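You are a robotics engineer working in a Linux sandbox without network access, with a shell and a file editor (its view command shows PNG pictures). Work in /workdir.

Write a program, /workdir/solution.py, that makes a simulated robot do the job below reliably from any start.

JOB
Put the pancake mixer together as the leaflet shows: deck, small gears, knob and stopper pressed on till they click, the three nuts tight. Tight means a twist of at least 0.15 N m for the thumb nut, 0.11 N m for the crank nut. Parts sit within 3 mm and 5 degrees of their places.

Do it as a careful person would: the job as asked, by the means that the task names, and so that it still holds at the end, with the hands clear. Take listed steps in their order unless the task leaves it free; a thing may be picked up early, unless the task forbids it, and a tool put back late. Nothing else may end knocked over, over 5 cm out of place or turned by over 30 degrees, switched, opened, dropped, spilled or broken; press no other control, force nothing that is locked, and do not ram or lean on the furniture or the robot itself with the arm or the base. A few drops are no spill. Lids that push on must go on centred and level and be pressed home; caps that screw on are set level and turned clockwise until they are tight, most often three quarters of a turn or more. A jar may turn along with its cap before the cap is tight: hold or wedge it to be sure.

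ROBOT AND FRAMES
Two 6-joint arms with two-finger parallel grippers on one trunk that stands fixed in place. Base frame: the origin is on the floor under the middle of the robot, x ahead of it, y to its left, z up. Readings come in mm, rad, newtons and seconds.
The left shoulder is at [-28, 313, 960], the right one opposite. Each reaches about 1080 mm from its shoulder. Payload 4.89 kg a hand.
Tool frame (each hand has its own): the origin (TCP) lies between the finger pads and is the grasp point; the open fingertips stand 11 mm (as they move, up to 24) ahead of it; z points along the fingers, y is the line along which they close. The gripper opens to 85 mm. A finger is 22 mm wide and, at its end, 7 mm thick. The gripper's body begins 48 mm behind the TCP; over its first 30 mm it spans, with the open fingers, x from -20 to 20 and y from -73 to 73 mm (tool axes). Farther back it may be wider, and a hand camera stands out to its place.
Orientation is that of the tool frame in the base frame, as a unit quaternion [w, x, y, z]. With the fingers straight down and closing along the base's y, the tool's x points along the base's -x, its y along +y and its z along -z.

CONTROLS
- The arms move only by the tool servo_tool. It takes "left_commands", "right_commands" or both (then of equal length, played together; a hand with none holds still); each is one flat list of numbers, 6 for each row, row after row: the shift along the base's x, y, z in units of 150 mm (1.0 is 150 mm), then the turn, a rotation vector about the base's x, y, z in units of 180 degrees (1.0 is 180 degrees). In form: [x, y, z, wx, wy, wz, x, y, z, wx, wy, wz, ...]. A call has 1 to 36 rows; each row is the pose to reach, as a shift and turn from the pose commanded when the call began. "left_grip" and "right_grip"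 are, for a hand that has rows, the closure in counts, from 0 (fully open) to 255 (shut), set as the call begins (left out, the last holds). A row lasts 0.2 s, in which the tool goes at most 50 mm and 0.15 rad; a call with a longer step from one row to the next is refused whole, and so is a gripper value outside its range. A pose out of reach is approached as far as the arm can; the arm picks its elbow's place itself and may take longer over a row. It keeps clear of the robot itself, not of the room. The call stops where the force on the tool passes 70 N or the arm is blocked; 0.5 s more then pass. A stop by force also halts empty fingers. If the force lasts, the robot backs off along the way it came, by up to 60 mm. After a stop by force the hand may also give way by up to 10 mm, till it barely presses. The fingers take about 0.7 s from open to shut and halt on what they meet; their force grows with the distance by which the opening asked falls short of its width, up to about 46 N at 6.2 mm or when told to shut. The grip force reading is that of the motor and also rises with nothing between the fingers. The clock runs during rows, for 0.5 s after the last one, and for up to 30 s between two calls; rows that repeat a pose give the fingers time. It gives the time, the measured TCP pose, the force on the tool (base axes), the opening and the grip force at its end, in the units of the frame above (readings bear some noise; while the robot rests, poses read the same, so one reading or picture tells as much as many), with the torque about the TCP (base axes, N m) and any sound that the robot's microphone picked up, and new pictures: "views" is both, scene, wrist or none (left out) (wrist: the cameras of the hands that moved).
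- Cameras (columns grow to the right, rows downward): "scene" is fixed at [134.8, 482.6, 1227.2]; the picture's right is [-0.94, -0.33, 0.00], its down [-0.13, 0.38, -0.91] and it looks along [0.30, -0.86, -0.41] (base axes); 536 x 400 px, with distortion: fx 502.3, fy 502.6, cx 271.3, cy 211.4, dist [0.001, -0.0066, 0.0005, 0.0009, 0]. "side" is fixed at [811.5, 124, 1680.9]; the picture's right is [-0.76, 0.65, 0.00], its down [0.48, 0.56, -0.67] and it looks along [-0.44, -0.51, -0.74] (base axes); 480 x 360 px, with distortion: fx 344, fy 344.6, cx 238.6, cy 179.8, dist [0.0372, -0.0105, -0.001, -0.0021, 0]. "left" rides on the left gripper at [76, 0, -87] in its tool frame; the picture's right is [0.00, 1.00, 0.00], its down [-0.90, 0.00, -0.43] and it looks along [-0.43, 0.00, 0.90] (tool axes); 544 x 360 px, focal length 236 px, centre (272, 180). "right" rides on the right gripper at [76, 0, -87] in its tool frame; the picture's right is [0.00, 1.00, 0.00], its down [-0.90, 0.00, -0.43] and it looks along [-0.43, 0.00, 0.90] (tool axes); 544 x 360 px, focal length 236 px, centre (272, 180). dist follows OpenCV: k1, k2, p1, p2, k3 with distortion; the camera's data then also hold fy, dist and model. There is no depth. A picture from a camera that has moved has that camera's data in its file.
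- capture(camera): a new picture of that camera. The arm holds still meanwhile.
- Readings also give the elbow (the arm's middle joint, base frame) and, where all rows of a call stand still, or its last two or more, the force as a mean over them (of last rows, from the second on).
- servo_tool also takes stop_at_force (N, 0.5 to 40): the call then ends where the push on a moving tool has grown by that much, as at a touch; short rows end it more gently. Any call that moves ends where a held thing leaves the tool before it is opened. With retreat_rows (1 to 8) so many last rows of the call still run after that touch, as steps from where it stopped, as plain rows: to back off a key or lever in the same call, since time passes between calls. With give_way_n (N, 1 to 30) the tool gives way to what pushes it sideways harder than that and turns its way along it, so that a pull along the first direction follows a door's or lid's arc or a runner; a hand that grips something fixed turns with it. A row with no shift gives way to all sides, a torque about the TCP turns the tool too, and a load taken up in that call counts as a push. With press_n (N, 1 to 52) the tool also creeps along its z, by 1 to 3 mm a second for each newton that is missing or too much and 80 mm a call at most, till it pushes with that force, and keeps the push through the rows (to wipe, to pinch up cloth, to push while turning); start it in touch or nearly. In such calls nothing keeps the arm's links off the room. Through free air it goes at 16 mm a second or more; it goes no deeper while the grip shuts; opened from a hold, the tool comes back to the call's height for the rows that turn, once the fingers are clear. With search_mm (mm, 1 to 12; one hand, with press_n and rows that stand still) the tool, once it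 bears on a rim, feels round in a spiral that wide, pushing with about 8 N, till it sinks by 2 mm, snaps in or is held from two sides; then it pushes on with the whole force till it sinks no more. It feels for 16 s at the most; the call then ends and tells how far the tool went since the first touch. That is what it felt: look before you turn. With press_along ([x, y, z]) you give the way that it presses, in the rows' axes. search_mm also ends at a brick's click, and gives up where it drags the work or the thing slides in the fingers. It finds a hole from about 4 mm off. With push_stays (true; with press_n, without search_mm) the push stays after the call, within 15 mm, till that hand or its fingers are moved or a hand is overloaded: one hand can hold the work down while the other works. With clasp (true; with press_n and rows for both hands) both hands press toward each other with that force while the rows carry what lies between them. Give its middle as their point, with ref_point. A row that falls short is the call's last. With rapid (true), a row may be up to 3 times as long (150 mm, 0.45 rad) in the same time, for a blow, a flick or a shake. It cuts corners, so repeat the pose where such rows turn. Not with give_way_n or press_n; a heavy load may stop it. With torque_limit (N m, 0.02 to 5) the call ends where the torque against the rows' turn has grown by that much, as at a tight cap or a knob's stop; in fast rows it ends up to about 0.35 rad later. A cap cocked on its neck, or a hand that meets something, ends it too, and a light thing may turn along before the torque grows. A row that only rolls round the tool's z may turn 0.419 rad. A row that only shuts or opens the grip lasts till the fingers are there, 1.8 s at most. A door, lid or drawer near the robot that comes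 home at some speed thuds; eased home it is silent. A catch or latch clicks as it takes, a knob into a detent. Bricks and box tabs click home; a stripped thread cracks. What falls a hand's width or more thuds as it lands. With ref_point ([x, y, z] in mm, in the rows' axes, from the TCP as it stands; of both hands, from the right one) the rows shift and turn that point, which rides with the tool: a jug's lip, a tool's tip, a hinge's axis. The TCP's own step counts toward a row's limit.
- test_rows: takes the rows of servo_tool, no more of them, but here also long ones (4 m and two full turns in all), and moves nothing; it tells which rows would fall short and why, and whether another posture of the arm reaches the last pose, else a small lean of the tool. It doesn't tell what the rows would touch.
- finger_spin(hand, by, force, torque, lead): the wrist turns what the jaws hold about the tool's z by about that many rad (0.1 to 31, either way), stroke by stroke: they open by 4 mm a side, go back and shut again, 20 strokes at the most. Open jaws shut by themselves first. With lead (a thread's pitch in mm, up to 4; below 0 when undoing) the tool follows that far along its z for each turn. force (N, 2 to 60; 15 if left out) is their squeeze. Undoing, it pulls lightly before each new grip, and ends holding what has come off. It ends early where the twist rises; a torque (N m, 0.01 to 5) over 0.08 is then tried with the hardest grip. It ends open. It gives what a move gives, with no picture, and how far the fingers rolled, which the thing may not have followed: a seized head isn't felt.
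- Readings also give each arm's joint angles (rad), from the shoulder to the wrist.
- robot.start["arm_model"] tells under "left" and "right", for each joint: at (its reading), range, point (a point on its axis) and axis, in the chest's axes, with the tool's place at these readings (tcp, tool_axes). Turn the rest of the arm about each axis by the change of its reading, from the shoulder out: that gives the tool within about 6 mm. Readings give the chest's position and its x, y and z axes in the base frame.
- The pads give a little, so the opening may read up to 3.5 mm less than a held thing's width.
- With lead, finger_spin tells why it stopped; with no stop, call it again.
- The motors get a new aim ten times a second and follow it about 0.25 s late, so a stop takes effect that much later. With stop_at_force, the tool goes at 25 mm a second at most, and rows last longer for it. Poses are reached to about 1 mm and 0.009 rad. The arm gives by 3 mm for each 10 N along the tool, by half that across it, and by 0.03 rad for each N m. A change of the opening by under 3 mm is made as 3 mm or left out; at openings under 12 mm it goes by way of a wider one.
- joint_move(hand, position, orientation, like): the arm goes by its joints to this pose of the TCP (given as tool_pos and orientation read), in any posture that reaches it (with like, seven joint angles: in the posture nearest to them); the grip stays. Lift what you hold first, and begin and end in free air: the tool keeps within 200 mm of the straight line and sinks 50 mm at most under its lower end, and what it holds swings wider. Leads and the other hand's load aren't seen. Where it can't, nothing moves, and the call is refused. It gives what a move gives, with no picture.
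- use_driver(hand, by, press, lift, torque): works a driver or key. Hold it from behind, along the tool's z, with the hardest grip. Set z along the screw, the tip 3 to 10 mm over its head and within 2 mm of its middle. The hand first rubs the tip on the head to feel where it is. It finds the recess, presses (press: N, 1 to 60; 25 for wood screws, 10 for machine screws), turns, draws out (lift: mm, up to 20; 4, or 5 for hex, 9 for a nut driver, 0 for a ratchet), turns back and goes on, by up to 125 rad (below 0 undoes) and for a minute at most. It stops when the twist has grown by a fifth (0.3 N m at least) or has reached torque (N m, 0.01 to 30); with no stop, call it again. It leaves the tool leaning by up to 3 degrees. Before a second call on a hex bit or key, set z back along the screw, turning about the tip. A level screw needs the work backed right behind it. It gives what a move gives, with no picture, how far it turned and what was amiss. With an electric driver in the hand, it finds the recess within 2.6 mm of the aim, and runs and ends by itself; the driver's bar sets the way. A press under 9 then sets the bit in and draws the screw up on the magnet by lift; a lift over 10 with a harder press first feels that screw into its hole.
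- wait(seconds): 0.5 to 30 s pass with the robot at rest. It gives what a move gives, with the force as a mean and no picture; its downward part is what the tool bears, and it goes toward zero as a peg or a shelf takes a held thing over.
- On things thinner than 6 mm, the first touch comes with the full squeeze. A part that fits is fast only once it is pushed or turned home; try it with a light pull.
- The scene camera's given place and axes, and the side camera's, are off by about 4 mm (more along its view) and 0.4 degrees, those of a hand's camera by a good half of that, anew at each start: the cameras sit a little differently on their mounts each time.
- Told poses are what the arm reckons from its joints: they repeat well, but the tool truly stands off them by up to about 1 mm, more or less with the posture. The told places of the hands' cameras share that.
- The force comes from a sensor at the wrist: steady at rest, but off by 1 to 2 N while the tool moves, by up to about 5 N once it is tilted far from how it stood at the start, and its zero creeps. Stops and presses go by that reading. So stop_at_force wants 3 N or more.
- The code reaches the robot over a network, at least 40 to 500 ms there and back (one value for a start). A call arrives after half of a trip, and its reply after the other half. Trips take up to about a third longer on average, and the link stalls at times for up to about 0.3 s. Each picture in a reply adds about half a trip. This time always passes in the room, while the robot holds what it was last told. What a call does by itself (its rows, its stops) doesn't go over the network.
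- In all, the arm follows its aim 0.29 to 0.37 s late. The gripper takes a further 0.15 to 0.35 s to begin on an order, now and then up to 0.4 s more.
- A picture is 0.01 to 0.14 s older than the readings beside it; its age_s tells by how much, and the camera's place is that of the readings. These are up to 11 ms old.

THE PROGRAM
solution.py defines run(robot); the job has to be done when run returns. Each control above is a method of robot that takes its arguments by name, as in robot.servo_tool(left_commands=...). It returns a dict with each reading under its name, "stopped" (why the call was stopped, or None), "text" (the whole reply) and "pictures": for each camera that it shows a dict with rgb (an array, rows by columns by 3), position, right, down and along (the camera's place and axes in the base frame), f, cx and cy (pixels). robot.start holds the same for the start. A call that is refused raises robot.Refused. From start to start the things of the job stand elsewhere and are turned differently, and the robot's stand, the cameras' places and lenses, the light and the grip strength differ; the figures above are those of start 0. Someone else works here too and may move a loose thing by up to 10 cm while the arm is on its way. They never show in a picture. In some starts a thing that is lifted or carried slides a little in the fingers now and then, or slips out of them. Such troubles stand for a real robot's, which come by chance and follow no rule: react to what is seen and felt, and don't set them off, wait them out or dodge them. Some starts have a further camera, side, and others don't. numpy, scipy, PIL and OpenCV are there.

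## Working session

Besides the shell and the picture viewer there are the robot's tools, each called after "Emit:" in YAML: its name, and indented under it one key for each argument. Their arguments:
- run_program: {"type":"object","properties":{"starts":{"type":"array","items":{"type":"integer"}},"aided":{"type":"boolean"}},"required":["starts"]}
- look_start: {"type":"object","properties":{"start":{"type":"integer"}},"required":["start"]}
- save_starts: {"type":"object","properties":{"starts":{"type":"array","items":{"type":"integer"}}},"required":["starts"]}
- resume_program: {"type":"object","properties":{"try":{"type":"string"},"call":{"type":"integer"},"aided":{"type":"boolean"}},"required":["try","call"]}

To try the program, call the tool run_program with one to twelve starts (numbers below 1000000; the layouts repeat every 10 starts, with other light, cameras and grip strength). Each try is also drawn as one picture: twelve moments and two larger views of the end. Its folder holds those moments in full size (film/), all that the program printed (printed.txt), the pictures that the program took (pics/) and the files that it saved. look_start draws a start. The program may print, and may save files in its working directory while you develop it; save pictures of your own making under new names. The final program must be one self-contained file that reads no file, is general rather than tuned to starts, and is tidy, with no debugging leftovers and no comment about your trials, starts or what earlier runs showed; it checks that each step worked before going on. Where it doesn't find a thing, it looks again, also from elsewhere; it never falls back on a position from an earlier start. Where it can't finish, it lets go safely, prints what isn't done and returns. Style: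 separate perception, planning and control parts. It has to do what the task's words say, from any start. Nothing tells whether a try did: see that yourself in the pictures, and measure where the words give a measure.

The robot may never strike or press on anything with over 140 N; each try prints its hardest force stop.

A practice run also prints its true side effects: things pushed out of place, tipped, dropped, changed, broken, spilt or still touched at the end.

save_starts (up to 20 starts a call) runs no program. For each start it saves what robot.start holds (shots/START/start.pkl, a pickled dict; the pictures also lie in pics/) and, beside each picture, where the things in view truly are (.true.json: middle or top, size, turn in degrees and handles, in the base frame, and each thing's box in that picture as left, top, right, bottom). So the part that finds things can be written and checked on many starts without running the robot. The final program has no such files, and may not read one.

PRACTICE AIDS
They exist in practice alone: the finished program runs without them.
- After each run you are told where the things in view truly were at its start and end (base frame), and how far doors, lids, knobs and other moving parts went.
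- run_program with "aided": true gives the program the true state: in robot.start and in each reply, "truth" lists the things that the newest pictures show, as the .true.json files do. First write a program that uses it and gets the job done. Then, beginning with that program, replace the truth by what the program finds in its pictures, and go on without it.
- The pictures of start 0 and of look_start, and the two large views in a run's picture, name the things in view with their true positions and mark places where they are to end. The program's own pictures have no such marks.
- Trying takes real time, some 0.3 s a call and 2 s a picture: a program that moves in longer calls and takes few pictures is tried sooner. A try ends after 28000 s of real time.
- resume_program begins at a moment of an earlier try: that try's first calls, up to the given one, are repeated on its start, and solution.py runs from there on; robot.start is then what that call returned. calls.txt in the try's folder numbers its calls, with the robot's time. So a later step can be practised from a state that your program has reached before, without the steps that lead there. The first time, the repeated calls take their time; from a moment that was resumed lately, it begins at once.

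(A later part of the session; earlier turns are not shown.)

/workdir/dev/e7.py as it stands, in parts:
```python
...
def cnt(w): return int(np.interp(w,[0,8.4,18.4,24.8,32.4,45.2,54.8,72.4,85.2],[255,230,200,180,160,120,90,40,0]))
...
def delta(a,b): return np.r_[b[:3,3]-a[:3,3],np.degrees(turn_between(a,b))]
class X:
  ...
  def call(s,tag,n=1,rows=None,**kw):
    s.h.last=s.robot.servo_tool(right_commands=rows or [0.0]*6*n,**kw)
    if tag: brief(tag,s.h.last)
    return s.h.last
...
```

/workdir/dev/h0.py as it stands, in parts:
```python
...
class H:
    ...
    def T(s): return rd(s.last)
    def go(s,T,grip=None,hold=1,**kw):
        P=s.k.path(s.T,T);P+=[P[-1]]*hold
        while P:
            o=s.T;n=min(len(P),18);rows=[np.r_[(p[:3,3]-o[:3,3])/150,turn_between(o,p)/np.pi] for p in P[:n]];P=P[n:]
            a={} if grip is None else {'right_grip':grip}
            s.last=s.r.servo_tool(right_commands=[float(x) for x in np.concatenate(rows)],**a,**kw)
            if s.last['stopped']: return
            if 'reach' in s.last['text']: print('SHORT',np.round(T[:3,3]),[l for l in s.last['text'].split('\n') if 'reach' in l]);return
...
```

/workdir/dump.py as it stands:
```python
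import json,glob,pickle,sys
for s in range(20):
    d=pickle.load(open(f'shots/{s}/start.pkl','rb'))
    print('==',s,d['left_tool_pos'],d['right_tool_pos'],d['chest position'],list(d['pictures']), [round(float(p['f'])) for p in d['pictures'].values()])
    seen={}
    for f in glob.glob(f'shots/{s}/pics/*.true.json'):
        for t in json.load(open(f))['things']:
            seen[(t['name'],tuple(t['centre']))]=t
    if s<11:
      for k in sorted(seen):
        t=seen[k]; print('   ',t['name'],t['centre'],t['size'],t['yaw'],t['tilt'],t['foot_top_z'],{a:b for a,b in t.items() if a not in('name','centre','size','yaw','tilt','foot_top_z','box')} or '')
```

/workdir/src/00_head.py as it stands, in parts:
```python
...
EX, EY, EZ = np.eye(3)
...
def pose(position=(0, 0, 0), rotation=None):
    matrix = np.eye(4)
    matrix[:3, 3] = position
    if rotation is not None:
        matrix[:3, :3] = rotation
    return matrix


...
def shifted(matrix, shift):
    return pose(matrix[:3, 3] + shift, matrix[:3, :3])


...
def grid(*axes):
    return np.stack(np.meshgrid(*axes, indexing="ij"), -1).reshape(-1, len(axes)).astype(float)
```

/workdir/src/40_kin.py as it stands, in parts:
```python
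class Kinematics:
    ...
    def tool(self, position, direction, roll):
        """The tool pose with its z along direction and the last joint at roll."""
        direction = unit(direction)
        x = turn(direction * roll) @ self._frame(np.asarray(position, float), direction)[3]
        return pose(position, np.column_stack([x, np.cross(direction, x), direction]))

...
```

```bash
cd /workdir; cat runs/010_start8/printed.txt | cut -c1-300
```

```text
None [379.3, 559.7, 1179.7] [-48.0, 296.2, 1351.9]
mount [-0.77  0.71  0.51  0.07 -0.16 -0.23] [ 533.31 -112.14  749.05]
bowl [ 484.07 -485.31  740.03] 0.4418366379340771
GEAR DECK 0 q 0.72 [ 1.14 -1.25  0.48]
  settle  [(0.38, 0.46), (0.34, 0.47), (0.6, 0.35), (0.74, 0.36)]
 grip [ 532.9 -112.7  787.9] open 12.1 F [0.1, -0.2, -0.1] tq [0.06, -0.02, 0.02] | 
  in hand [-0.38 -0.44  0.11  0.06 -0.23 -0.26] q 0.61
  settle  [(0.25, 0.16), (0.38, 0.16), (0.65, 0.32), (0.25, 0.16)]
  touch at [-0.15  0.85  2.18 -0.26  0.19 -0.  ] [0.3, 0.8, -0.8] False
  press 10 [-0.05  0.85  2.08] [-1.1, 1.1, 7.7] []
  press 20 [0.15 0.85 1.88] [-3.9, 1.9, 20.3] []
  press 30 [-0.25  1.25  1.08] [-7.9, 3.4, 29.1] ['heard: snap']
  deck moved [ 0.14  0.48  0.01  0.   -0.    0.08]
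  truth [('gear deck', [484.0, -484.0, 874.0], -159.0, 0)]
WIRE BEATER 0 q 0.47 [-0.96 -1.9   0.07]
  settle  [(0.53, 0.51), (0.61, 0.27), (0.92, 0.31), (0.69, 0.31)]
 grip [ 598.5 -693.4  869.6] open 9.6 F [0.1, 0.5, 7.2] tq [0.06, 0.09, 0.0] | 
  deck moved [-0.19  0.02  0.01  0.    0.   -0.28]
  in hand [-0.29 -0.08 -0.13  0.08  0.43 -0.  ] q 0.57
  settle  [(0.42, 0.24), (0.79, 0.25), (0.85, 0.33), (0.32, 0.25)]
  touch at [-0.33 -0.02  7.35  0.28 -0.02  0.02] [0.2, 0.2, -1.0] False
  press 8 [ 0.07 -0.12  0.05] [-2.6, -1.5, 5.4] []
  deck moved [-0.28  0.46  0.01  0.    0.    0.07]
  truth [('wire beater', [445.0, -498.0, 815.0], -36.0, 0), ('gear deck', [484.0, -484.0, 874.0], -160.0, 0)]
WIRE BEATER 0 q 0.53 [-1.16 -1.02  0.05]
  settle  [(0.58, 0.32), (0.55, 0.36), (0.32, 0.11), (0.48, 0.36)]
 grip [ 487.8 -844.9  869.7] open 9.9 F [-0.8, 0.3, 10.4] tq [-0.02, -0.02, 0.01] | 
  deck moved [ 0.34 -0.3   0.01  0.    0.    0.13]
  in hand [-1.25 -0.16 -0.16 -0.07  0.23 -0.  ] q 0.62
  settle  [(0.97, 0.17), (0.23, 0.22), (0.23, 0.43), (0.17, 0.55)]
  touch at [-0.57  0.11  6.72 -0.05  0.08  0.16] [-1.8, 0.6, -0.9] False
  press 8 [-0.57 -0.29 -0.28] [-2.3, 0.5, 10.1] []
  deck moved [-0.1   0.02  0.01  0.   -0.   -0.69]
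  truth [('wire beater', [445.0, -497.0, 815.0], -36.0, 0), ('wire beater', [524.0, -469.0, 815.0], -7.0, 0), ('gear deck', [484.0, -483.0, 874.0], -160.0, 0)]
SMALL GEAR 0 q 0.70 [ 0.49 -1.62  0.  ]
  settle  [(0.58, 0.11), (0.44, 0.11), (0.35, 0.35), (0.59, 0.22)]
 grip [ 495.9 -280.6  775.3] open 22.3 F [0.6, 0.4, -0.4] tq [-0.06, 0.1, 0.03] | 
  deck moved [-0.36  0.29  0.    0.    0.    0.27]
  in hand [-0.06 -0.12 -0.12  0.   -0.08 -0.03] q 0.78
  settle  [(0.32, 0.35), (0.41, 0.35), (0.71, 0.53), (0.91, 0.35)]
  touch at [-0.3   0.39  3.15 -0.13  0.09  0.12] [0.7, 0.6, 1.3] False
  press 10 [0.1  0.19 2.95] [-0.1, 1.1, 10.2] []
  press 20 [-0.1   0.59  1.85] [-2.8, 1.9, 18.5] ['heard: snap']
  deck moved [ 0.5   0.14  0.    0.   -0.   -0.08]
  truth [('gear deck', [484.0, -483.0, 874.0], -160.0, 0), ('small gear', [444.0, -497.0, 864.0], 120.0, 0)]
SMALL GEAR 180 q 0.69 [-0.11 -0.97  0.02]
  settle  [(0.08, 0.21), (0.06, 0.21), (0.06, 0.24), (0.26, 0.21)]
 grip [ 335.9 -142.4  766.1] open 22.3 F [0.8, 0.3, -0.5] tq [-0.02, 0.1, 0.03] | 
  deck moved [-0.13  0.21  0.02  0.    0.   -0.11]
  in hand [-0.16 -0.34 -0.08 -0.    0.07 -0.09] q 0.72
  settle  [(0.11, 0.28), (0.4, 0.54), (0.67, 0.32), (0.04, 0.42)]
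  touch at [ 0.4  -0.06  3.35 -0.07 -0.25  0.21] [0.4, 0.3, 1.4] False
  press 10 [ 0.4  -0.06  3.25] [-1.0, 0.7, 8.0] []
  press 20 [ 0.2  -0.16  2.05] [-3.8, 1.3, 18.4] ['heard: snap']
  deck moved [ 0.22 -0.51  0.01  0.    0.   -0.16]
  truth [('gear deck', [484.0, -483.0, 874.0], -160.0, 0), ('small gear', [444.0, -497.0, 864.0], 120.0, 0), ('small gear', [524.0, -469.0, 864.0], 34.0, 180)]
LARGE GEAR WHEEL 0 q 0.56 [ 0.78 -1.    0.24]
  settle  [(0.4, 0.29), (0.48, 0.26), (0.72, 0.29), (0.87, 0.29)]
 grip [ 424.4 -291.1  795.4] open 21.7 F [0.3, -0.3, 0.0] tq [0.03, 0.04, 0.0] | 
  deck moved [0.   0.2  0.01 0.   0.   0.36]
  in hand [-0.53 -0.21 -0.18 -0.   -0.2  -0.35] q 0.60
  settle  [(0.45, 0.6), (0.63, 0.46), (0.54, 0.33), (0.68, 0.2)]
  touch at [ 0.23 -0.17  0.95 -0.05  0.06  0.12] [0.8, 0.3, 0.2] False
  press 8 [ 0.23 -0.17  0.95] [-0.7, 0.5, 7.4] []
  deck moved [ 0.03 -0.06  0.01  0.    0.   -0.05]
  truth [('large gear wheel', [484.0, -484.0, 875.0], -179.0, 0), ('gear deck', [484.0, -483.0, 874.0], -160.0, 0)]
GEAR COVER 0 q 0.70 [-0.59 -0.81  0.16]
  settle  [(0.59, 0.49), (0.59, 0.21), (0.72, 0.21), (0.82, 0.37)]
 grip [ 424.8 -734.   798.2] open 34.1 F [-0.1, -0.3, 2.6] tq [0.07, -0.06, 0.01] | 
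  deck moved [ 0.98  0.54  0.   -0.    0.    0.81]
  in hand [-0.36  0.09 -0.32  0.   -0.49 -0.04] q 0.66
  settle  [(0.91, 0.57), (0.81, 0.43), (0.32, 0.2), (0.46, 0.4)]
  touch at [ 0.21 -0.31  0.97 -0.24  0.12 -0.18] [0.2, -0.3, 0.2] False
  press 8 [ 0.21 -0.41  0.87] [-0.8, 0.3, 7.1] []
  deck moved [-0.69 -0.52  0.01  0.    0.   -0.28]
  truth [('gear cover', [485.0, -483.0, 868.0], 21.0, 0), ('gear deck', [484.0, -483.0, 874.0], -160.0, 0)]
THUMB NUT 0 q 0.66 [-0.48 -1.17 -0.26]
  settle  [(0.23, 0.33), (0.23, 0.19), (0.23, 0.19), (0.26, 0.55)]
 grip [ 512.4 -771.5  777.2] open 23.6 F [0.9, 0.3, 0.7] tq [-0.02, 0.12, 0.01] | 
  deck moved [ 0.58 -0.1  -0.   -0.   -0.    0.2 ]
  in hand [ 0.13  0.03  0.27 -0.    0.17 -0.  ] q 0.41
  settle  [(1.01, 0.21), (0.31, 0.21), (0.31, 0.22), (0.31, 0.22)]
  touch at [-0.31  0.31  9.39 -0.29  0.67 -0.11] [0.7, -0.2, -4.4] False
  press 6 [-1.01 -0.19  8.29] [-2.3, 0.7, 5.2] []
  spin [ 414.6 -507.6  908.2] open 35.3 F [0.3, -0.2, 0.1] tq [0.05, 0.01, 0.02] | fingers rolled: 19.373 / strokes: 7
   z [-4.71  0.71  6.89]
  spin [ 412.1 -507.   906.7] open 35.3 F [0.3, 0.6, -0.4] tq [-0.06, 0.04, 0.0] | fingers rolled: 15.708 / strokes: 6
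   z [-7.21  1.31  5.39]
  spin [ 412.  -506.1  906.3] open 35.3 F [-0.1, 0.0, -0.2] tq [0.02, -0.04, 0.0] | fingers rolled: 2.234 / strokes: 3 / stopped: the twist at the wrist rose to the torque asked for
   z [-7.31  2.21  4.99]
  deck moved [-0.27  0.36  0.   -0.   -0.    0.74]
  truth [('gear deck', [481.0, -485.0, 874.0], -163.0, 0), ('thumb nut', [413.0, -505.0, 883.0], 63.0, 0)]
THUMB NUT 0 q 0.65 [-1.3  -1.25 -0.25]
  settle  [(0.31, 0.39), (1.06, 0.22), (0.48, 0.22), (0.2, 0.75)]
 grip [ 592.7 -896.8  776.8] open 23.9 F [0.3, 0.3, 0.3] tq [-0.02, 0.05, 0.01] | 
  deck moved [ 0.61 -0.19  0.   -0.    0.   -0.32]
  in hand [ 0.13 -0.09  0.32  0.    0.09  0.  ] q 0.34
  settle  [(0.46, 0.57), (0.69, 0.12), (0.61, 0.12), (0.78, 0.27)]
  touch at [ 0.3  -0.15 12.79  0.37 -0.   -0.39] [0.1, 0.6, 0.8] False
  press 6 [ 0.3  -0.15 12.69] [-1.3, 0.2, 7.0] []
  spin [ 551.7 -463.1  911. ] open 0.0 F [0.2, 0.3, 0.4] tq [0.0, 0.02, 0.02] | heard: thud / fingers rolled: 3.316 / strokes: 2 / stopped: the grip shut on nothing
   z [ 0.5  -4.05 10.09]
  deck moved [-0.04  0.05  0.   -0.    0.    0.52]
  truth [('gear deck', [481.0, -485.0, 874.0], -163.0, 0), ('thumb nut', [413.0, -505.0, 883.0], 63.0, 0)]
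CRANK ARM 0 q 0.69 [-1.12 -1.26  0.08]
  settle  [(0.54, 0.27), (0.57, 0.49), (0.53, 0.49), (0.64, 0.37)]
 grip [ 535.1 -920.1  774.3] open 29.4 F [-0.1, 0.2, 0.3] tq [-0.01, -0.02, 0.03] | 
  deck moved [-4.75 -1.56  0.   -0.    0.   -2.36]
  in hand [-0.25 -0.29 -0.75  0.02 -0.67  0.06] q 0.59
  settle  [(5.32, 2.62), (0.23, 0.46), (0.26, 0.09), (0.83, 0.37)]
  touch at [ 0.21 -0.03  1.77  0.24 -0.02 -0.03] [0.4, -0.2, 1.5] False
  press 8 [0.11 0.07 1.67] [-0.7, 0.2, 5.7] []
  deck moved [-0.17  0.02  0.    0.    0.   -2.81]
  truth [('crank arm', [489.0, -510.0, 901.0], -71.0, 5), ('gear deck', [481.0, -485.0, 874.0], -163.0, 0)]
CRANK NUT 0 q 0.54 [-1.58 -0.25 -0.22]
  settle  [(0.26, 0.44), (0.35, 0.35), (0.66, 0.35), (0.33, 0.62)]
 grip [ 364.3 -891.7  777.3] open 24.5 F [0.1, 0.1, 0.8] tq [0.0, -0.01, 0.02] | 
  deck moved [-0.   -0.34  0.01  0.   -0.   -0.28]
  in hand [ 0.24 -0.04 -0.15  0.   -0.04 -0.  ] q 0.38
  settle  [(0.5, 0.61), (0.9, 0.14), (0.45, 0.14), (0.82, 0.14)]
  touch at [-0.01  0.25 10.02 -0.31 -0.06  0.  ] [-0.5, -0.3, 0.5] False
  press 6 [-0.51  0.15  7.82] [-2.0, -1.0, -0.4] []
  spin [ 483.1 -484.5  932.5] open 36.0 F [0.3, -0.2, -0.3] tq [0.05, 0.01, 0.02] | fingers rolled: 19.024 / strokes: 7
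   z [2.19 1.75 5.12]
  spin [ 482.7 -484.2  930. ] open 36.0 F [0.0, 0.2, -0.1] tq [0.0, 0.0, 0.0] | fingers rolled: 15.708 / strokes: 6
   z [1.79 2.05 2.62]
  spin [ 482.1 -484.6  930. ] open 36.9 F [0.4, -0.1, -0.2] tq [0.02, 0.05, 0.02] | fingers rolled: 2.234 / strokes: 3 / stopped: the twist at the wrist rose to the torque asked for
   z [1.19 1.65 2.62]
  deck moved [ 1.82  1.92  0.   -0.   -0.    1.82]
  truth [('crank arm', [487.0, -508.0, 902.0], -81.0, 2), ('gear deck', [482.0, -483.0, 874.0], -171.0, 0), ('crank nut', [482.0, -483.0, 909.0], -82.0, 0)]
CRANK KNOB 0 q 0.62 [-1.03 -1.11  0.45]
  settle  [(0.29, 0.47), (0.53, 0.12), (0.52, 0.12), (0.62, 0.12)]
 grip [ 543.1 -823.7  783.3] open 26.0 F [0.0, 0.0, 0.3] tq [0.03, 0.0, 0.01] | 
  deck moved [-0.11 -0.71  0.   -0.    0.   -0.91]
  in hand [ 0.31 -0.2   0.63 -0.   -0.39 -0.  ] q 0.49
  settle  [(1.46, 0.7), (0.16, 0.44), (0.88, 0.21), (0.66, 0.21)]
  touch at [-0.1   0.32 18.33 -0.19 -0.26 -0.25] [0.4, 0.5, 1.3] False
  press 10 [ 0.2   0.12 17.93] [-0.3, 0.6, 9.7] []
  press 20 [ 0.9  -0.78 16.73] [0.9, -1.2, 18.2] []
  press 30 [ 2.3  -0.58 13.93] [3.6, -1.9, 27.9] []
  press 45 [ 2.3  -0.48  6.23] [0.4, 0.8, 40.5] ['heard: pop']
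  deck moved [ 0.21  0.54  0.   -0.    0.    0.27]
  truth [('crank arm', [485.0, -509.0, 901.0], -84.0, 2), ('gear deck', [482.0, -483.0, 874.0], -171.0, 0), ('crank nut', [482.0, -483.0, 908.0], -82.0, 0), ('crank knob', [500.0, -537.0, 922.0], 8.0, 47)]
```

```bash
cd /workdir
grep -n "finger_spin" runs/010_start8/calls.txt | head; sed -n '283,300p' runs/010_start8/calls.txt | cut -c1-200
```

```text
306:306 627.2 s finger_spin
307:307 691.0 s finger_spin
308:308 716.5 s finger_spin
342:342 797.2 s finger_spin
407:407 984.5 s finger_spin
408:408 1049.7 s finger_spin
409:409 1076.5 s finger_spin
283 520.1 s servo_tool
284 524.4 s servo_tool
285 525.8 s servo_tool
286 527.1 s servo_tool
287 530.1 s servo_tool
288 532.0 s servo_tool
289 534.0 s servo_tool
290 535.4 s servo_tool
291 536.8 s servo_tool
292 538.3 s servo_tool
293 539.7 s servo_tool
294 541.5 s servo_tool
295 543.8 s servo_tool
296 545.0 s servo_tool
297 548.3 s servo_tool
298 550.1 s servo_tool
299 551.3 s servo_tool
300 553.0 s servo_tool
```

View /workdir/runs/010_start8/film.png

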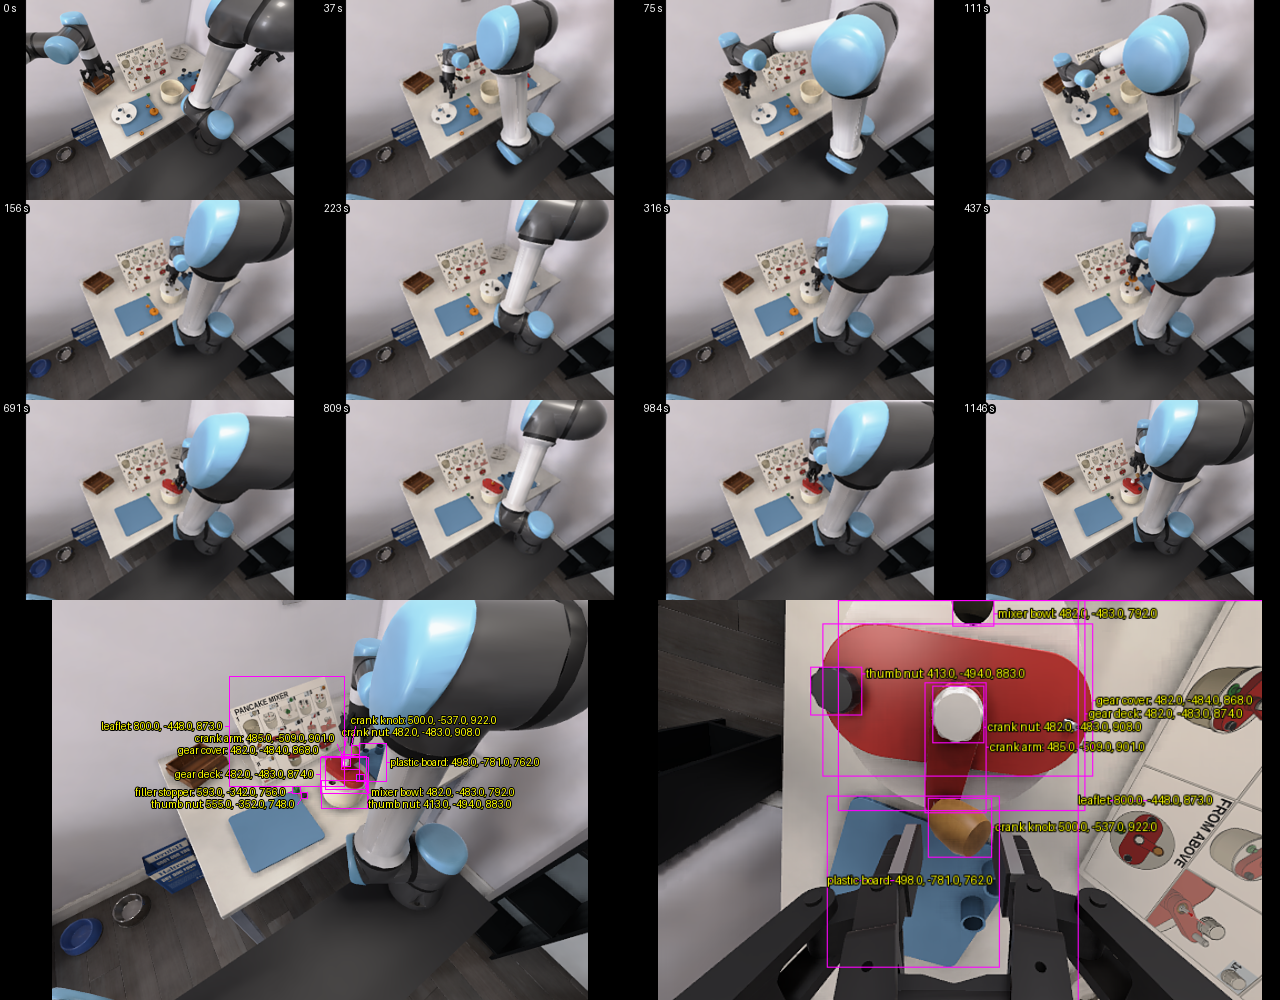

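```bash
cd /workdir && cat > dev/e8.py <<'E'
def run(robot):
    s=X(robot);h=s.h;k=s.k;T0=h.T;print(T0[:3,3],k.roll(T0),h.last['right_opening'])
    G=pose([419.3,-508.3,901.3],T0[:3,:3])
    def peck(o):
        h.go(shifted(G,[*o,14.5]),hold=0);h.go(shifted(G,[*o,5]),stop_at_force=4);print(o,delta(G,h.T)[:3],h.last['right_force'],h.last['time_s']);h.go(shifted(h.T,[0,0,G[2,3]+14.5-h.T[2,3]]),hold=0)
    for o in [(0,0),(-1,0),(-2,0),(1,0),(0,1),(0,-1),(-1,1),(-1,-1),(-.5,2),(-.5,-2),(-.5,0)]: peck(o)
    R=k.tool(G[:3,3],-EZ,-2.8);G=R
    h.go(shifted(G,[1.2,1.2,14.5]));h.go(shifted(G,[1.2,1.2,5]),stop_at_force=4);print('off',delta(G,h.T)[:3])
    s.call('search',3,press_n=8,search_mm=3);print(delta(G,h.T)[:3],h.last['time_s']);C=h.T[:3,3].copy()
    def roll(a,step,tag,dz=0,**kw):
        n=int(np.ceil(abs(a)/step));o=np.r_[(C-h.T[:3,3])[:2],0]
        rows=[float(x) for i in range(1,n+1) for x in [o[0]/150*i/n,o[1]/150*i/n,dz*i/n/150,0,0,-a*i/n/np.pi]]
        r0=k.roll(h.T);s.call('',rows=rows,**kw);r=h.last
        if tag: print(tag,'rolled %.2f'%(k.roll(h.T)-r0),delta(G,h.T)[:3],'F',r['right_force'],'tq',r['right_torque'],r['right_opening'],r['right_grasp_force'],r['time_s'],str(r['stopped'])[:70],[l for l in r['text'].split('\n') if 'heard' in l])
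    for i in range(10):
        try: roll(5.6,.4,'stroke',torque_limit=.07,**({'press_n':4} if i==0 else {'dz':-.9}))
        except robot.Refused as e: print(e);return
        if h.last['stopped']: break
        s.call('',right_grip=cnt(33));roll(-2.8-k.roll(h.T),.4,'');s.call('',right_grip=cnt(21.5));print('  regrip',h.last['right_opening'],h.last['right_grasp_force'],h.last['right_force'],h.last['right_torque'])
    s.call('',right_grip=cnt(33));roll(-2.8-k.roll(h.T),.4,'');s.call('hard',right_grip=255);s.call('press',4,press_n=15)
    for i in range(26):
        roll(.12 if i<14 else .3,.06,'step',press_n=15);print('     ',[t['yaw'] for t in robot.capture(camera='right')['truth'] if t['name'] in('gear deck','thumb nut')] if i%4==0 else '')
        if 'crack' in h.last['text']: break
E
cat src/00_head.py src/10_shapes.py src/12_gripper.py src/15_parts.py src/20_fit.py src/22_camera.py src/40_kin.py dev/h0.py dev/e7.py dev/e8.py > solution.py
```

```text
(no output)
```

Emit:
resume_program:
  try: "runs/010_start8"
  call: 303
  aided: true

```text
start 8: the program ran to its end; ended at 758 s after 98 calls; force stops 0; side effects: mixer cover is still touched; picture: runs/011_start8/film.png
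truly, at the start (base frame, mm): mixer bowl middle [484.0, -484.0, 792.0], turned 97.0 degrees; wire beater middle [599.0, -692.0, 802.0], turned -97.0 degrees; wire beater middle [489.0, -844.0, 802.0], turned -86.0 degrees; large gear wheel middle [424.0, -290.0, 774.0], turned 160.0 degrees; gear cover middle [425.0, -733.0, 767.0], turned -97.0 degrees; crank arm middle [511.0, -913.0, 763.0], turned 167.0 degrees; gear deck middle [532.0, -111.0, 785.0], turned -159.0 degrees; small gear middle [496.0, -280.0, 755.0], turned 100.0 degrees; small gear middle [335.0, -142.0, 746.0], turned 38.0 degrees; thumb nut middle [512.0, -771.0, 757.0], turned 26.0 degrees; thumb nut middle [594.0, -895.0, 757.0], turned -169.0 degrees; crank nut middle [366.0, -891.0, 757.0], turned -163.0 degrees; crank knob middle [544.0, -822.0, 764.0], turned 25.0 degrees; filler stopper middle [593.0, -342.0, 756.0], turned -177.0 degrees; plastic board middle [483.0, -191.0, 744.0], turned -93.0 degrees; plastic board middle [498.0, -781.0, 762.0], turned -97.0 degrees
truly, at the end (base frame, mm): mixer bowl middle [334.0, -615.0, 822.0], turned -134.0 degrees; wire beater middle [357.0, -574.0, 827.0], turned -168.0 degrees; wire beater middle [285.0, -617.0, 817.0], turned -154.0 degrees; large gear wheel middle [289.0, -545.0, 830.0], turned 30.0 degrees; gear cover middle [294.0, -551.0, 830.0], turned -149.0 degrees; crank arm middle [521.0, -923.0, 763.0], turned 173.0 degrees; gear deck middle [290.0, -546.0, 830.0], turned 32.0 degrees; small gear middle [331.0, -532.0, 835.0], turned -58.0 degrees; small gear middle [260.0, -576.0, 825.0], turned -147.0 degrees; thumb nut middle [345.0, -503.0, 840.0], turned 26.0 degrees; thumb nut middle [602.0, -897.0, 757.0], turned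 -164.0 degrees; crank nut middle [374.0, -915.0, 757.0], turned -158.0 degrees; crank knob middle [545.0, -829.0, 764.0], turned 31.0 degrees; filler stopper middle [593.0, -342.0, 756.0], turned -176.0 degrees; plastic board middle [495.0, -794.0, 762.0], turned -91.0 degrees; plastic board middle [483.0, -191.0, 744.0], turned -93.0 degrees
 None []
      [-165.0, 166.0, -169.0]
step rolled 0.12 [-12.    4.3  -0.1] F [-10.4, 1.6, 15.1] tq [0.15, 0.22, 0.6] 23.6 43.4 718.9 None []
      
step rolled 0.13 [-10.6   5.2  -0.3] F [-7.1, 8.7, 15.7] tq [0.1, 0.34, 0.29] 23.6 43.5 720.3 None []
      
step rolled 0.11 [-9.7  3.5  0.1] F [-0.5, 7.6, 14.1] tq [0.32, -0.06, 0.31] 23.6 43.7 721.7 None []
      
step rolled 0.11 [-10.4   2.7  -0.2] F [2.0, 6.2, 13.9] tq [0.12, -0.46, 0.34] 23.6 43.1 723.2 None []
      [179.0, 140.0, -169.0]
step rolled 0.11 [-9.6  3.1 -0.2] F [4.9, 6.8, 13.3] tq [0.3, -0.93, 0.46] 23.6 43.9 725.2 None []
      
step rolled 0.12 [-10.9   3.7  -0.4] F [7.6, 5.6, 14.7] tq [0.25, -1.27, 0.52] 23.6 43.7 726.6 None []
      
step rolled 0.12 [-10.4   3.    0.3] F [7.2, 5.7, 17.0] tq [0.11, -1.3, 0.58] 23.6 43.8 728.1 None []
      
step rolled 0.12 [-12.3   2.3   0.7] F [7.7, 3.3, 14.1] tq [-0.27, -1.35, 0.5] 23.6 43.5 729.5 None []
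      [151.0, 112.0, -169.0]
step rolled 0.14 [-11.8   3.3   1. ] F [6.2, 2.4, 15.4] tq [-0.4, -1.16, 0.46] 23.6 44.0 731.5 None []
      
step rolled 0.31 [-12.1   4.3   2. ] F [3.9, 4.6, 16.7] tq [-0.24, -0.73, 0.42] 23.6 43.8 733.5 None []
      
step rolled 0.29 [-12.    5.4   2. ] F [1.6, 9.8, 16.4] tq [0.48, -0.54, 0.44] 23.6 43.6 735.6 None []
      
step rolled 0.29 [-11.2   4.1   3. ] F [2.1, 13.5, 17.2] tq [0.88, -0.6, 0.65] 23.9 43.9 737.6 None []
      [91.0, 58.0, -169.0]
step rolled 0.31 [-12.4   1.9  -7.9] F [4.1, 7.9, 4.3] tq [0.26, -0.41, 0.54] 23.6 43.4 740.2 None []
      
step rolled 0.29 [-11.    4.6 -14.3] F [5.3, 11.7, 7.6] tq [0.31, -0.58, 0.68] 24.5 43.7 742.3 None []
      
step rolled 0.31 [-11.6   1.7 -23.3] F [4.6, 6.8, 3.7] tq [0.1, -0.44, 0.51] 24.5 43.6 744.3 None []
      
step rolled 0.30 [-13.3   2.9 -34. ] F [0.4, 0.7, 0.1] tq [-0.05, 0.04, 0.02] 0.0 32.9 746.5 stopped in row 5 (right hand): the held thing left the tool; the comma []
      [3.0, -5.0, -164.0]
step rolled 0.30 [-11.9   3.2 -58.1] F [0.5, 0.3, 0.7] tq [0.01, 0.06, 0.02] 0.0 33.7 749.1 None []
      
step rolled 0.30 [-11.3   3.8 -80.9] F [0.6, 0.5, 0.5] tq [-0.03, 0.1, 0.01] 0.0 33.7 751.2 None []
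      
step rolled 0.30 [ -11.5    3.7 -102.6] F [0.1, 0.0, 0.5] tq [0.03, 0.0, 0.01] 0.0 33.0 753.3 None []
      
step rolled 0.31 [ -11.2    2.9 -111.5] F [2.4, 0.6, 4.4] tq [-0.1, 0.41, 0.07] 0.0 33.1 755.4 None []
      [18.0, 11.0, -164.0]
step rolled 0.29 [ -11.3    3.2 -120.7] F [1.9, 0.7, 3.8] tq [-0.11, 0.31, 0.01] 0.0 33.3 757.9 None []
```

```bash
cd /workdir; cat runs/011*/printed.txt | cut -c1-250 | grep -v '^ *$'
```

```text
[ 418.8 -507.6  916.5] -0.9709451697526444 23.6
(0, 0) [-0.3 -0.2  8.4] [-0.8, 0.3, -1.4] 560.1
(-1, 0) [-1.1  0.1 12.6] [-0.3, 0.1, 0.0] 564.0
(-2, 0) [-2.5  0.   9. ] [0.1, 0.2, -5.6] 567.9
(1, 0) [ 0.8  0.3 12.8] [0.6, 0.5, 0.3] 571.8
(0, 1) [-0.1  1.  12.8] [0.8, 0.6, 0.8] 575.7
(0, -1) [-0.3 -1.1 12.7] [0.5, 0.5, 0.9] 579.6
(-1, 1) [-1.   1.3 12.6] [0.3, -0.3, 0.9] 583.5
(-1, -1) [-1.5 -1.  12.1] [0.4, -0.1, 0.3] 587.4
(-0.5, 2) [-0.4  1.9 12.8] [0.2, 0.0, 1.0] 591.3
(-0.5, -2) [-1.  -1.9 12.5] [0.7, 0.4, 1.1] 595.1
(-0.5, 0) [-0.9  0.4 12.5] [0.6, 0.0, 1.7] 599.0
off [ 1.3  1.3 12.6]
search [ 407.9 -504.9  909.1] open 23.2 F [-7.6, -5.4, 9.3] tq [-0.06, 0.17, 0.01] | the right tool went since the first touch: [-12.6, 1.9, -4.7]
[-11.4   3.4   7.8] 622.5
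stroke rolled 5.60 [-11.2   5.3   7.1] F [-4.5, -0.1, 3.9] tq [-0.21, 0.17, 0.04] 23.2 43.7 628.2 None []
  regrip 23.6 21.1 [-2.9, 1.6, 1.1] [0.04, 0.17, 0.05]
stroke rolled 5.60 [-11.4   2.6   5.4] F [-0.9, -1.2, 0.6] tq [0.0, -0.02, 0.05] 23.6 21.0 640.1 None []
  regrip 23.6 16.2 [-3.9, -0.3, 1.3] [-0.12, 0.2, 0.02]
stroke rolled 5.60 [-11.3   3.9   4.8] F [-4.2, -0.4, 1.2] tq [-0.02, 0.02, 0.04] 23.6 16.7 651.4 None []
  regrip 23.9 21.3 [-4.2, -0.7, 1.2] [-0.1, 0.14, 0.02]
stroke rolled 5.60 [-10.8   3.8   3.2] F [-1.7, -0.2, -0.2] tq [-0.13, 0.14, 0.02] 23.6 20.4 665.2 None []
  regrip 23.9 21.1 [-4.5, -0.8, 2.0] [0.04, 0.18, 0.03]
stroke rolled 5.60 [-11.6   3.4   2.7] F [-1.3, 0.5, 0.7] tq [-0.01, 0.03, 0.04] 23.9 20.8 677.1 None []
  regrip 23.9 16.8 [-2.7, 0.4, 1.0] [-0.03, 0.0, 0.04]
stroke rolled 5.60 [-11.4   3.4   2.2] F [-4.0, 0.0, 1.2] tq [-0.13, 0.08, 0.04] 23.9 16.7 688.5 None []
  regrip 24.5 16.5 [-3.9, -0.5, 1.1] [-0.02, 0.09, 0.04]
stroke rolled 4.21 [-11.1   3.1   0.2] F [-1.8, -1.8, 0.1] tq [0.04, -0.05, -0.05] 23.9 15.7 700.4 stopped in row 13 (right hand): the torque grew by the amount asked; t []
hard [ 408.  -505.2  901.6] open 23.6 F [-0.4, -0.1, 0.4] tq [-0.07, 0.05, -0.01] | 
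press [ 407.8 -505.2  901.6] open 23.2 F [-2.2, 1.7, 13.4] tq [-0.05, 0.32, 0.06] | 
step rolled 0.11 [-11.5   3.1   0.2] F [-2.0, 1.5, 12.7] tq [0.01, 0.12, 0.15] 23.2 43.8 710.4 None []
      [-164.0, -167.0, -169.0]
step rolled 0.12 [-11.6   3.1   0.1] F [-5.5, -0.8, 13.6] tq [0.03, 0.07, 0.22] 23.2 44.0 712.4 None []
step rolled 0.11 [-11.6   3.    0. ] F [-3.9, -0.9, 13.3] tq [-0.09, 0.5, 0.28] 23.2 44.3 713.8 None []
step rolled 0.12 [-11.7   3.2   0. ] F [-7.9, -3.3, 15.0] tq [-0.04, 0.16, 0.42] 23.2 43.5 715.3 None []
step rolled 0.12 [-12.1   3.8   0. ] F [-7.8, -3.2, 14.1] tq [0.02, 0.29, 0.36] 23.6 43.8 716.8 None []
      [-165.0, 166.0, -169.0]
step rolled 0.12 [-12.    4.3  -0.1] F [-10.4, 1.6, 15.1] tq [0.15, 0.22, 0.6] 23.6 43.4 718.9 None []
step rolled 0.13 [-10.6   5.2  -0.3] F [-7.1, 8.7, 15.7] tq [0.1, 0.34, 0.29] 23.6 43.5 720.3 None []
step rolled 0.11 [-9.7  3.5  0.1] F [-0.5, 7.6, 14.1] tq [0.32, -0.06, 0.31] 23.6 43.7 721.7 None []
step rolled 0.11 [-10.4   2.7  -0.2] F [2.0, 6.2, 13.9] tq [0.12, -0.46, 0.34] 23.6 43.1 723.2 None []
      [179.0, 140.0, -169.0]
step rolled 0.11 [-9.6  3.1 -0.2] F [4.9, 6.8, 13.3] tq [0.3, -0.93, 0.46] 23.6 43.9 725.2 None []
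step rolled 0.12 [-10.9   3.7  -0.4] F [7.6, 5.6, 14.7] tq [0.25, -1.27, 0.52] 23.6 43.7 726.6 None []
step rolled 0.12 [-10.4   3.    0.3] F [7.2, 5.7, 17.0] tq [0.11, -1.3, 0.58] 23.6 43.8 728.1 None []
step rolled 0.12 [-12.3   2.3   0.7] F [7.7, 3.3, 14.1] tq [-0.27, -1.35, 0.5] 23.6 43.5 729.5 None []
      [151.0, 112.0, -169.0]
step rolled 0.14 [-11.8   3.3   1. ] F [6.2, 2.4, 15.4] tq [-0.4, -1.16, 0.46] 23.6 44.0 731.5 None []
step rolled 0.31 [-12.1   4.3   2. ] F [3.9, 4.6, 16.7] tq [-0.24, -0.73, 0.42] 23.6 43.8 733.5 None []
step rolled 0.29 [-12.    5.4   2. ] F [1.6, 9.8, 16.4] tq [0.48, -0.54, 0.44] 23.6 43.6 735.6 None []
step rolled 0.29 [-11.2   4.1   3. ] F [2.1, 13.5, 17.2] tq [0.88, -0.6, 0.65] 23.9 43.9 737.6 None []
      [91.0, 58.0, -169.0]
step rolled 0.31 [-12.4   1.9  -7.9] F [4.1, 7.9, 4.3] tq [0.26, -0.41, 0.54] 23.6 43.4 740.2 None []
step rolled 0.29 [-11.    4.6 -14.3] F [5.3, 11.7, 7.6] tq [0.31, -0.58, 0.68] 24.5 43.7 742.3 None []
step rolled 0.31 [-11.6   1.7 -23.3] F [4.6, 6.8, 3.7] tq [0.1, -0.44, 0.51] 24.5 43.6 744.3 None []
step rolled 0.30 [-13.3   2.9 -34. ] F [0.4, 0.7, 0.1] tq [-0.05, 0.04, 0.02] 0.0 32.9 746.5 stopped in row 5 (right hand): the held thing left the tool; the comma []
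      [3.0, -5.0, -164.0]
step rolled 0.30 [-11.9   3.2 -58.1] F [0.5, 0.3, 0.7] tq [0.01, 0.06, 0.02] 0.0 33.7 749.1 None []
step rolled 0.30 [-11.3   3.8 -80.9] F [0.6, 0.5, 0.5] tq [-0.03, 0.1, 0.01] 0.0 33.7 751.2 None []
step rolled 0.30 [ -11.5    3.7 -102.6] F [0.1, 0.0, 0.5] tq [0.03, 0.0, 0.01] 0.0 33.0 753.3 None []
step rolled 0.31 [ -11.2    2.9 -111.5] F [2.4, 0.6, 4.4] tq [-0.1, 0.41, 0.07] 0.0 33.1 755.4 None []
      [18.0, 11.0, -164.0]
step rolled 0.29 [ -11.3    3.2 -120.7] F [1.9, 0.7, 3.8] tq [-0.11, 0.31, 0.01] 0.0 33.3 757.9 None []
```

```bash
cd /workdir
sed -n 1,64p dev/e4.py | cut -c1-220 | head -50; python3 dump.py 2>/dev/null | sed -n '/== 9/,/== 11/p' | head -20; cd dev; python3 - <<'E'
from cal import *
for s in range(10):
    d=pickle.load(open(f'/workdir/data/d{s}.pkl','rb'));B=[t for t in d['things'] if t['name']=='mixer bowl'][0]['centre']
    print(s,B,[(t['name'][:7],t['centre'],t['yaw']) for t in d['things'] if t['name'] in('leaflet','tea chest','cruet stand')])
print([(l['name'],l['tool'][:3,3].round()) for l in d['log'] if l['name'] in('survey','board')])
E
```

```text
import pickle,time
def rd(r,h='right'):
    q=r[h+'_orientation'];return pose(r[h+'_tool_pos'],Rotation.from_quat([q[1],q[2],q[3],q[0]]).as_matrix())
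class H:
    def __init__(s,robot):
        s.r=robot;s.last=robot.start;s.k=Kinematics(robot.start);s.log=[]
    @property
    def T(s): return rd(s.last)
    def go(s,T,grip=None,hold=1,**kw):
        P=s.k.path(s.T,T);P+=[P[-1]]*hold
        while P:
            o=s.T;n=min(len(P),18);rows=[np.r_[(p[:3,3]-o[:3,3])/150,turn_between(o,p)/np.pi] for p in P[:n]];P=P[n:]
            a={} if grip is None else {'right_grip':grip}
            s.last=s.r.servo_tool(right_commands=[float(x) for x in np.concatenate(rows)],**a,**kw)
            if s.last['stopped']: print('STOP',s.last['stopped']);return
            if 'reach' in s.last['text']: print('SHORT',np.round(T[:3,3]),[l for l in s.last['text'].split('\n') if 'reach' in l]);return
    def shot(s,n):
        r=s.r.capture(camera='right');s.log.append(dict(name=n,pic=r['pictures']['right'],tool=s.T,opening=s.last['right_opening'],truth=r.get('truth'),q=s.last['right_joint angles']));return r
def park(robot):
    o=rd(robot.start,'left')[:3,3];t=np.array([380,560,1180.]);a=o+[0,0,max(0,1120-o[2])]
    pts=[o+(a-o)*i/3 for i in (1,2,3)]+[a+(t-a)*i/18 for i in range(1,19)]
    r=robot.servo_tool(left_commands=[float(x) for p in pts for x in np.r_[(p-o)/150,0,0,0]]);print(r['stopped'],r['left_tool_pos'],r['left_elbow']);return r
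def run(robot):
    h=H(robot);h.last=park(robot);k=h.k;print(vars(k))
    things={}
    def see(r):
        for t in r['truth']: things[(t['name'],tuple(t['centre']))]=t
    see(robot.start)
    h.go(shifted(h.T,[0,0,1130-h.T[2,3]]))
    for b in [-50,-10,30,60]:
        h.go(k.tool(k.base+heading(rad(b))*470+[0,0,170],-EZ,0.0 -0.29));see(h.shot('survey'))
    boards=[t for t in things.values() if t['name']=='plastic board']
    for t in boards:
        c=np.array(t['centre']);f=unit(np.r_[(c-k.base)[:2],0]);s=np.cross(EZ,f)
        for lat in (-110,110):
            p=c+f*-10+s*lat;p[2]=1030
            while not k.solve(k.tool(p,-EZ,-.2))[0]: p+=10*f*(-1 if np.linalg.norm((p-k.base)[:2])>500 else 1)
            h.go(k.tool(p,-EZ,-.2));see(h.shot('board'))
    L=[t for t in things.values() if t['name'] not in('plastic board','leaflet','cruet stand') and 'box' not in t['name'] and 'tea' not in t['name']]
    print([t['name'] for t in things.values()])
    leaf=[t for t in things.values() if t['name']=='leaflet'][0]
    def clear(p):
        z=790
        for t in L:
            if np.hypot(*(np.array(t['centre'][:2])-p[:2]))<t['size'][0]/2+95: z=max(z,t['foot_top_z'][1]+28)
        q=apply(inverse(level(leaf['centre'],rad(leaf['yaw']))),p)
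        if abs(q[0])<210+100: z=max(z,740+(q[1]+96+45)*1.4)
        return z
    for t in sorted(L,key=lambda t:t['centre'][1]):
        c=np.array(t['centre']);f=unit(np.r_[(c-k.base)[:2],0]);s=np.cross(EZ,f)
== 9 [544.8, 132.1, 1113.7] [602.2, -345.6, 1031.9] [-0.3, 0.0, 960.1] ['scene', 'right', 'left', 'side'] [561, 236, 236, 406]
    crank arm [1076.0, -327.0, 763.0] [80.0, 30.0, 28.0] 124.0 0 [749.0, 777.0] 
    crank knob [901.0, -441.0, 764.0] [27.0, 27.0, 31.0] 19.0 0 [749.0, 780.0] 
    crank nut [1017.0, -393.0, 757.0] [27.0, 26.0, 16.0] -40.0 0 [749.0, 764.0] 
    filler stopper [496.0, 16.0, 760.0] [32.0, 32.0, 23.0] -166.0 0 [749.0, 772.0] 
    gear cover [813.0, -320.0, 767.0] [168.0, 76.0, 36.0] 108.0 0 [749.0, 785.0] 
    gear deck [484.0, 211.0, 785.0] [174.0, 174.0, 73.0] -149.0 0 [749.0, 822.0] 
    large gear wheel [704.0, 119.0, 769.0] [59.0, 59.0, 50.0] 154.0 20 [732.0, 806.0] 
    mixer bowl [726.0, -105.0, 792.0] [174.0, 174.0, 105.0] -31.0 0 [740.0, 845.0] 
    plastic board [523.0, 98.0, 744.0] [270.0, 250.0, 9.0] -45.0 0 [740.0, 749.0] 
    plastic board [926.0, -305.0, 762.0] [270.0, 250.0, 45.0] -45.0 0 [740.0, 785.0] 
    small gear [348.0, 84.0, 751.0] [23.0, 23.0, 12.0] -114.0 35 [738.0, 764.0] 
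    small gear [601.0, 16.0, 755.0] [23.0, 23.0, 12.0] -124.0 0 [749.0, 761.0] 
    thumb nut [937.0, -482.0, 757.0] [24.0, 23.0, 16.0] -117.0 0 [749.0, 764.0] 
    thumb nut [969.0, -287.0, 757.0] [24.0, 23.0, 16.0] -14.0 0 [749.0, 764.0] 
    wire beater [948.0, -408.0, 802.0] [36.0, 36.0, 106.0] -79.0 0 [749.0, 855.0] 
    wire beater [995.0, -173.0, 793.0] [36.0, 36.0, 106.0] 85.0 0 [740.0, 846.0] 
== 10 [560.8, -17.3, 1092.9] [207.6, -922.0, 1026.0] [-0.0, -0.1, 959.8] ['scene', 'right', 'left', 'side'] [496, 236, 236, 410]
    crank arm [507.0, -861.0, 762.0] [80.0, 30.0, 28.0] -92.0 12 [740.0, 784.0] 
    crank knob [481.0, -749.0, 764.0] [27.0, 27.0, 31.0] 135.0 0 [749.0, 780.0] 
0 [429.0, -407.0, 792.0] [('leaflet', [700.0, -456.0, 873.0], -91.0)]
1 [467.0, -539.0, 792.0] [('leaflet', [740.0, -531.0, 873.0], -89.0)]
2 [528.0, -470.0, 792.0] [('leaflet', [803.0, -498.0, 873.0], -96.0)]
3 [577.0, -442.0, 792.0] [('leaflet', [794.0, -442.0, 873.0], -88.0)]
4 [532.0, -438.0, 792.0] [('leaflet', [851.0, -466.0, 873.0], -80.0)]
5 [609.0, -483.0, 792.0] [('leaflet', [927.0, -445.0, 873.0], -97.0)]
6 [402.0, -555.0, 792.0] [('leaflet', [727.0, -531.0, 873.0], -94.0)]
7 [412.0, -462.0, 792.0] [('leaflet', [732.0, -493.0, 873.0], -81.0)]
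8 [484.0, -484.0, 792.0] [('leaflet', [800.0, -448.0, 873.0], -86.0)]
9 [726.0, -105.0, 792.0] [('leaflet', [894.0, 136.0, 873.0], -46.0)]
[('survey', array([ 362., -780., 1130.])), ('survey', array([ 522., -502., 1130.])), ('survey', array([ 467., -185., 1130.])), ('survey', array([ 295.,  -13., 1130.])), ('board', array([ 599.,   17., 1031.])), ('board', array([ 434.,  164., 1030.])), ('board', array([ 910., -418., 1030.])), ('board', array([ 883., -200., 1029.]))]
```

```bash
cd /workdir/dev && cat > t2.py <<'E'
from cal import *
ims=[]
for s,idx in [(9,(0,1,2,3,6,7)),(5,(0,1,2,3,6,7))]:
    L=pickle.load(open(f'/workdir/data/d{s}.pkl','rb'))['log']
    ims+=[L[i]['pic']['rgb'][::-1,::-1,::-1] for i in idx]
cv2.imwrite('/workdir/tmp/a.png',V.grid(ims,3))
E
python3 t2.py
```

```text
(no output)
```

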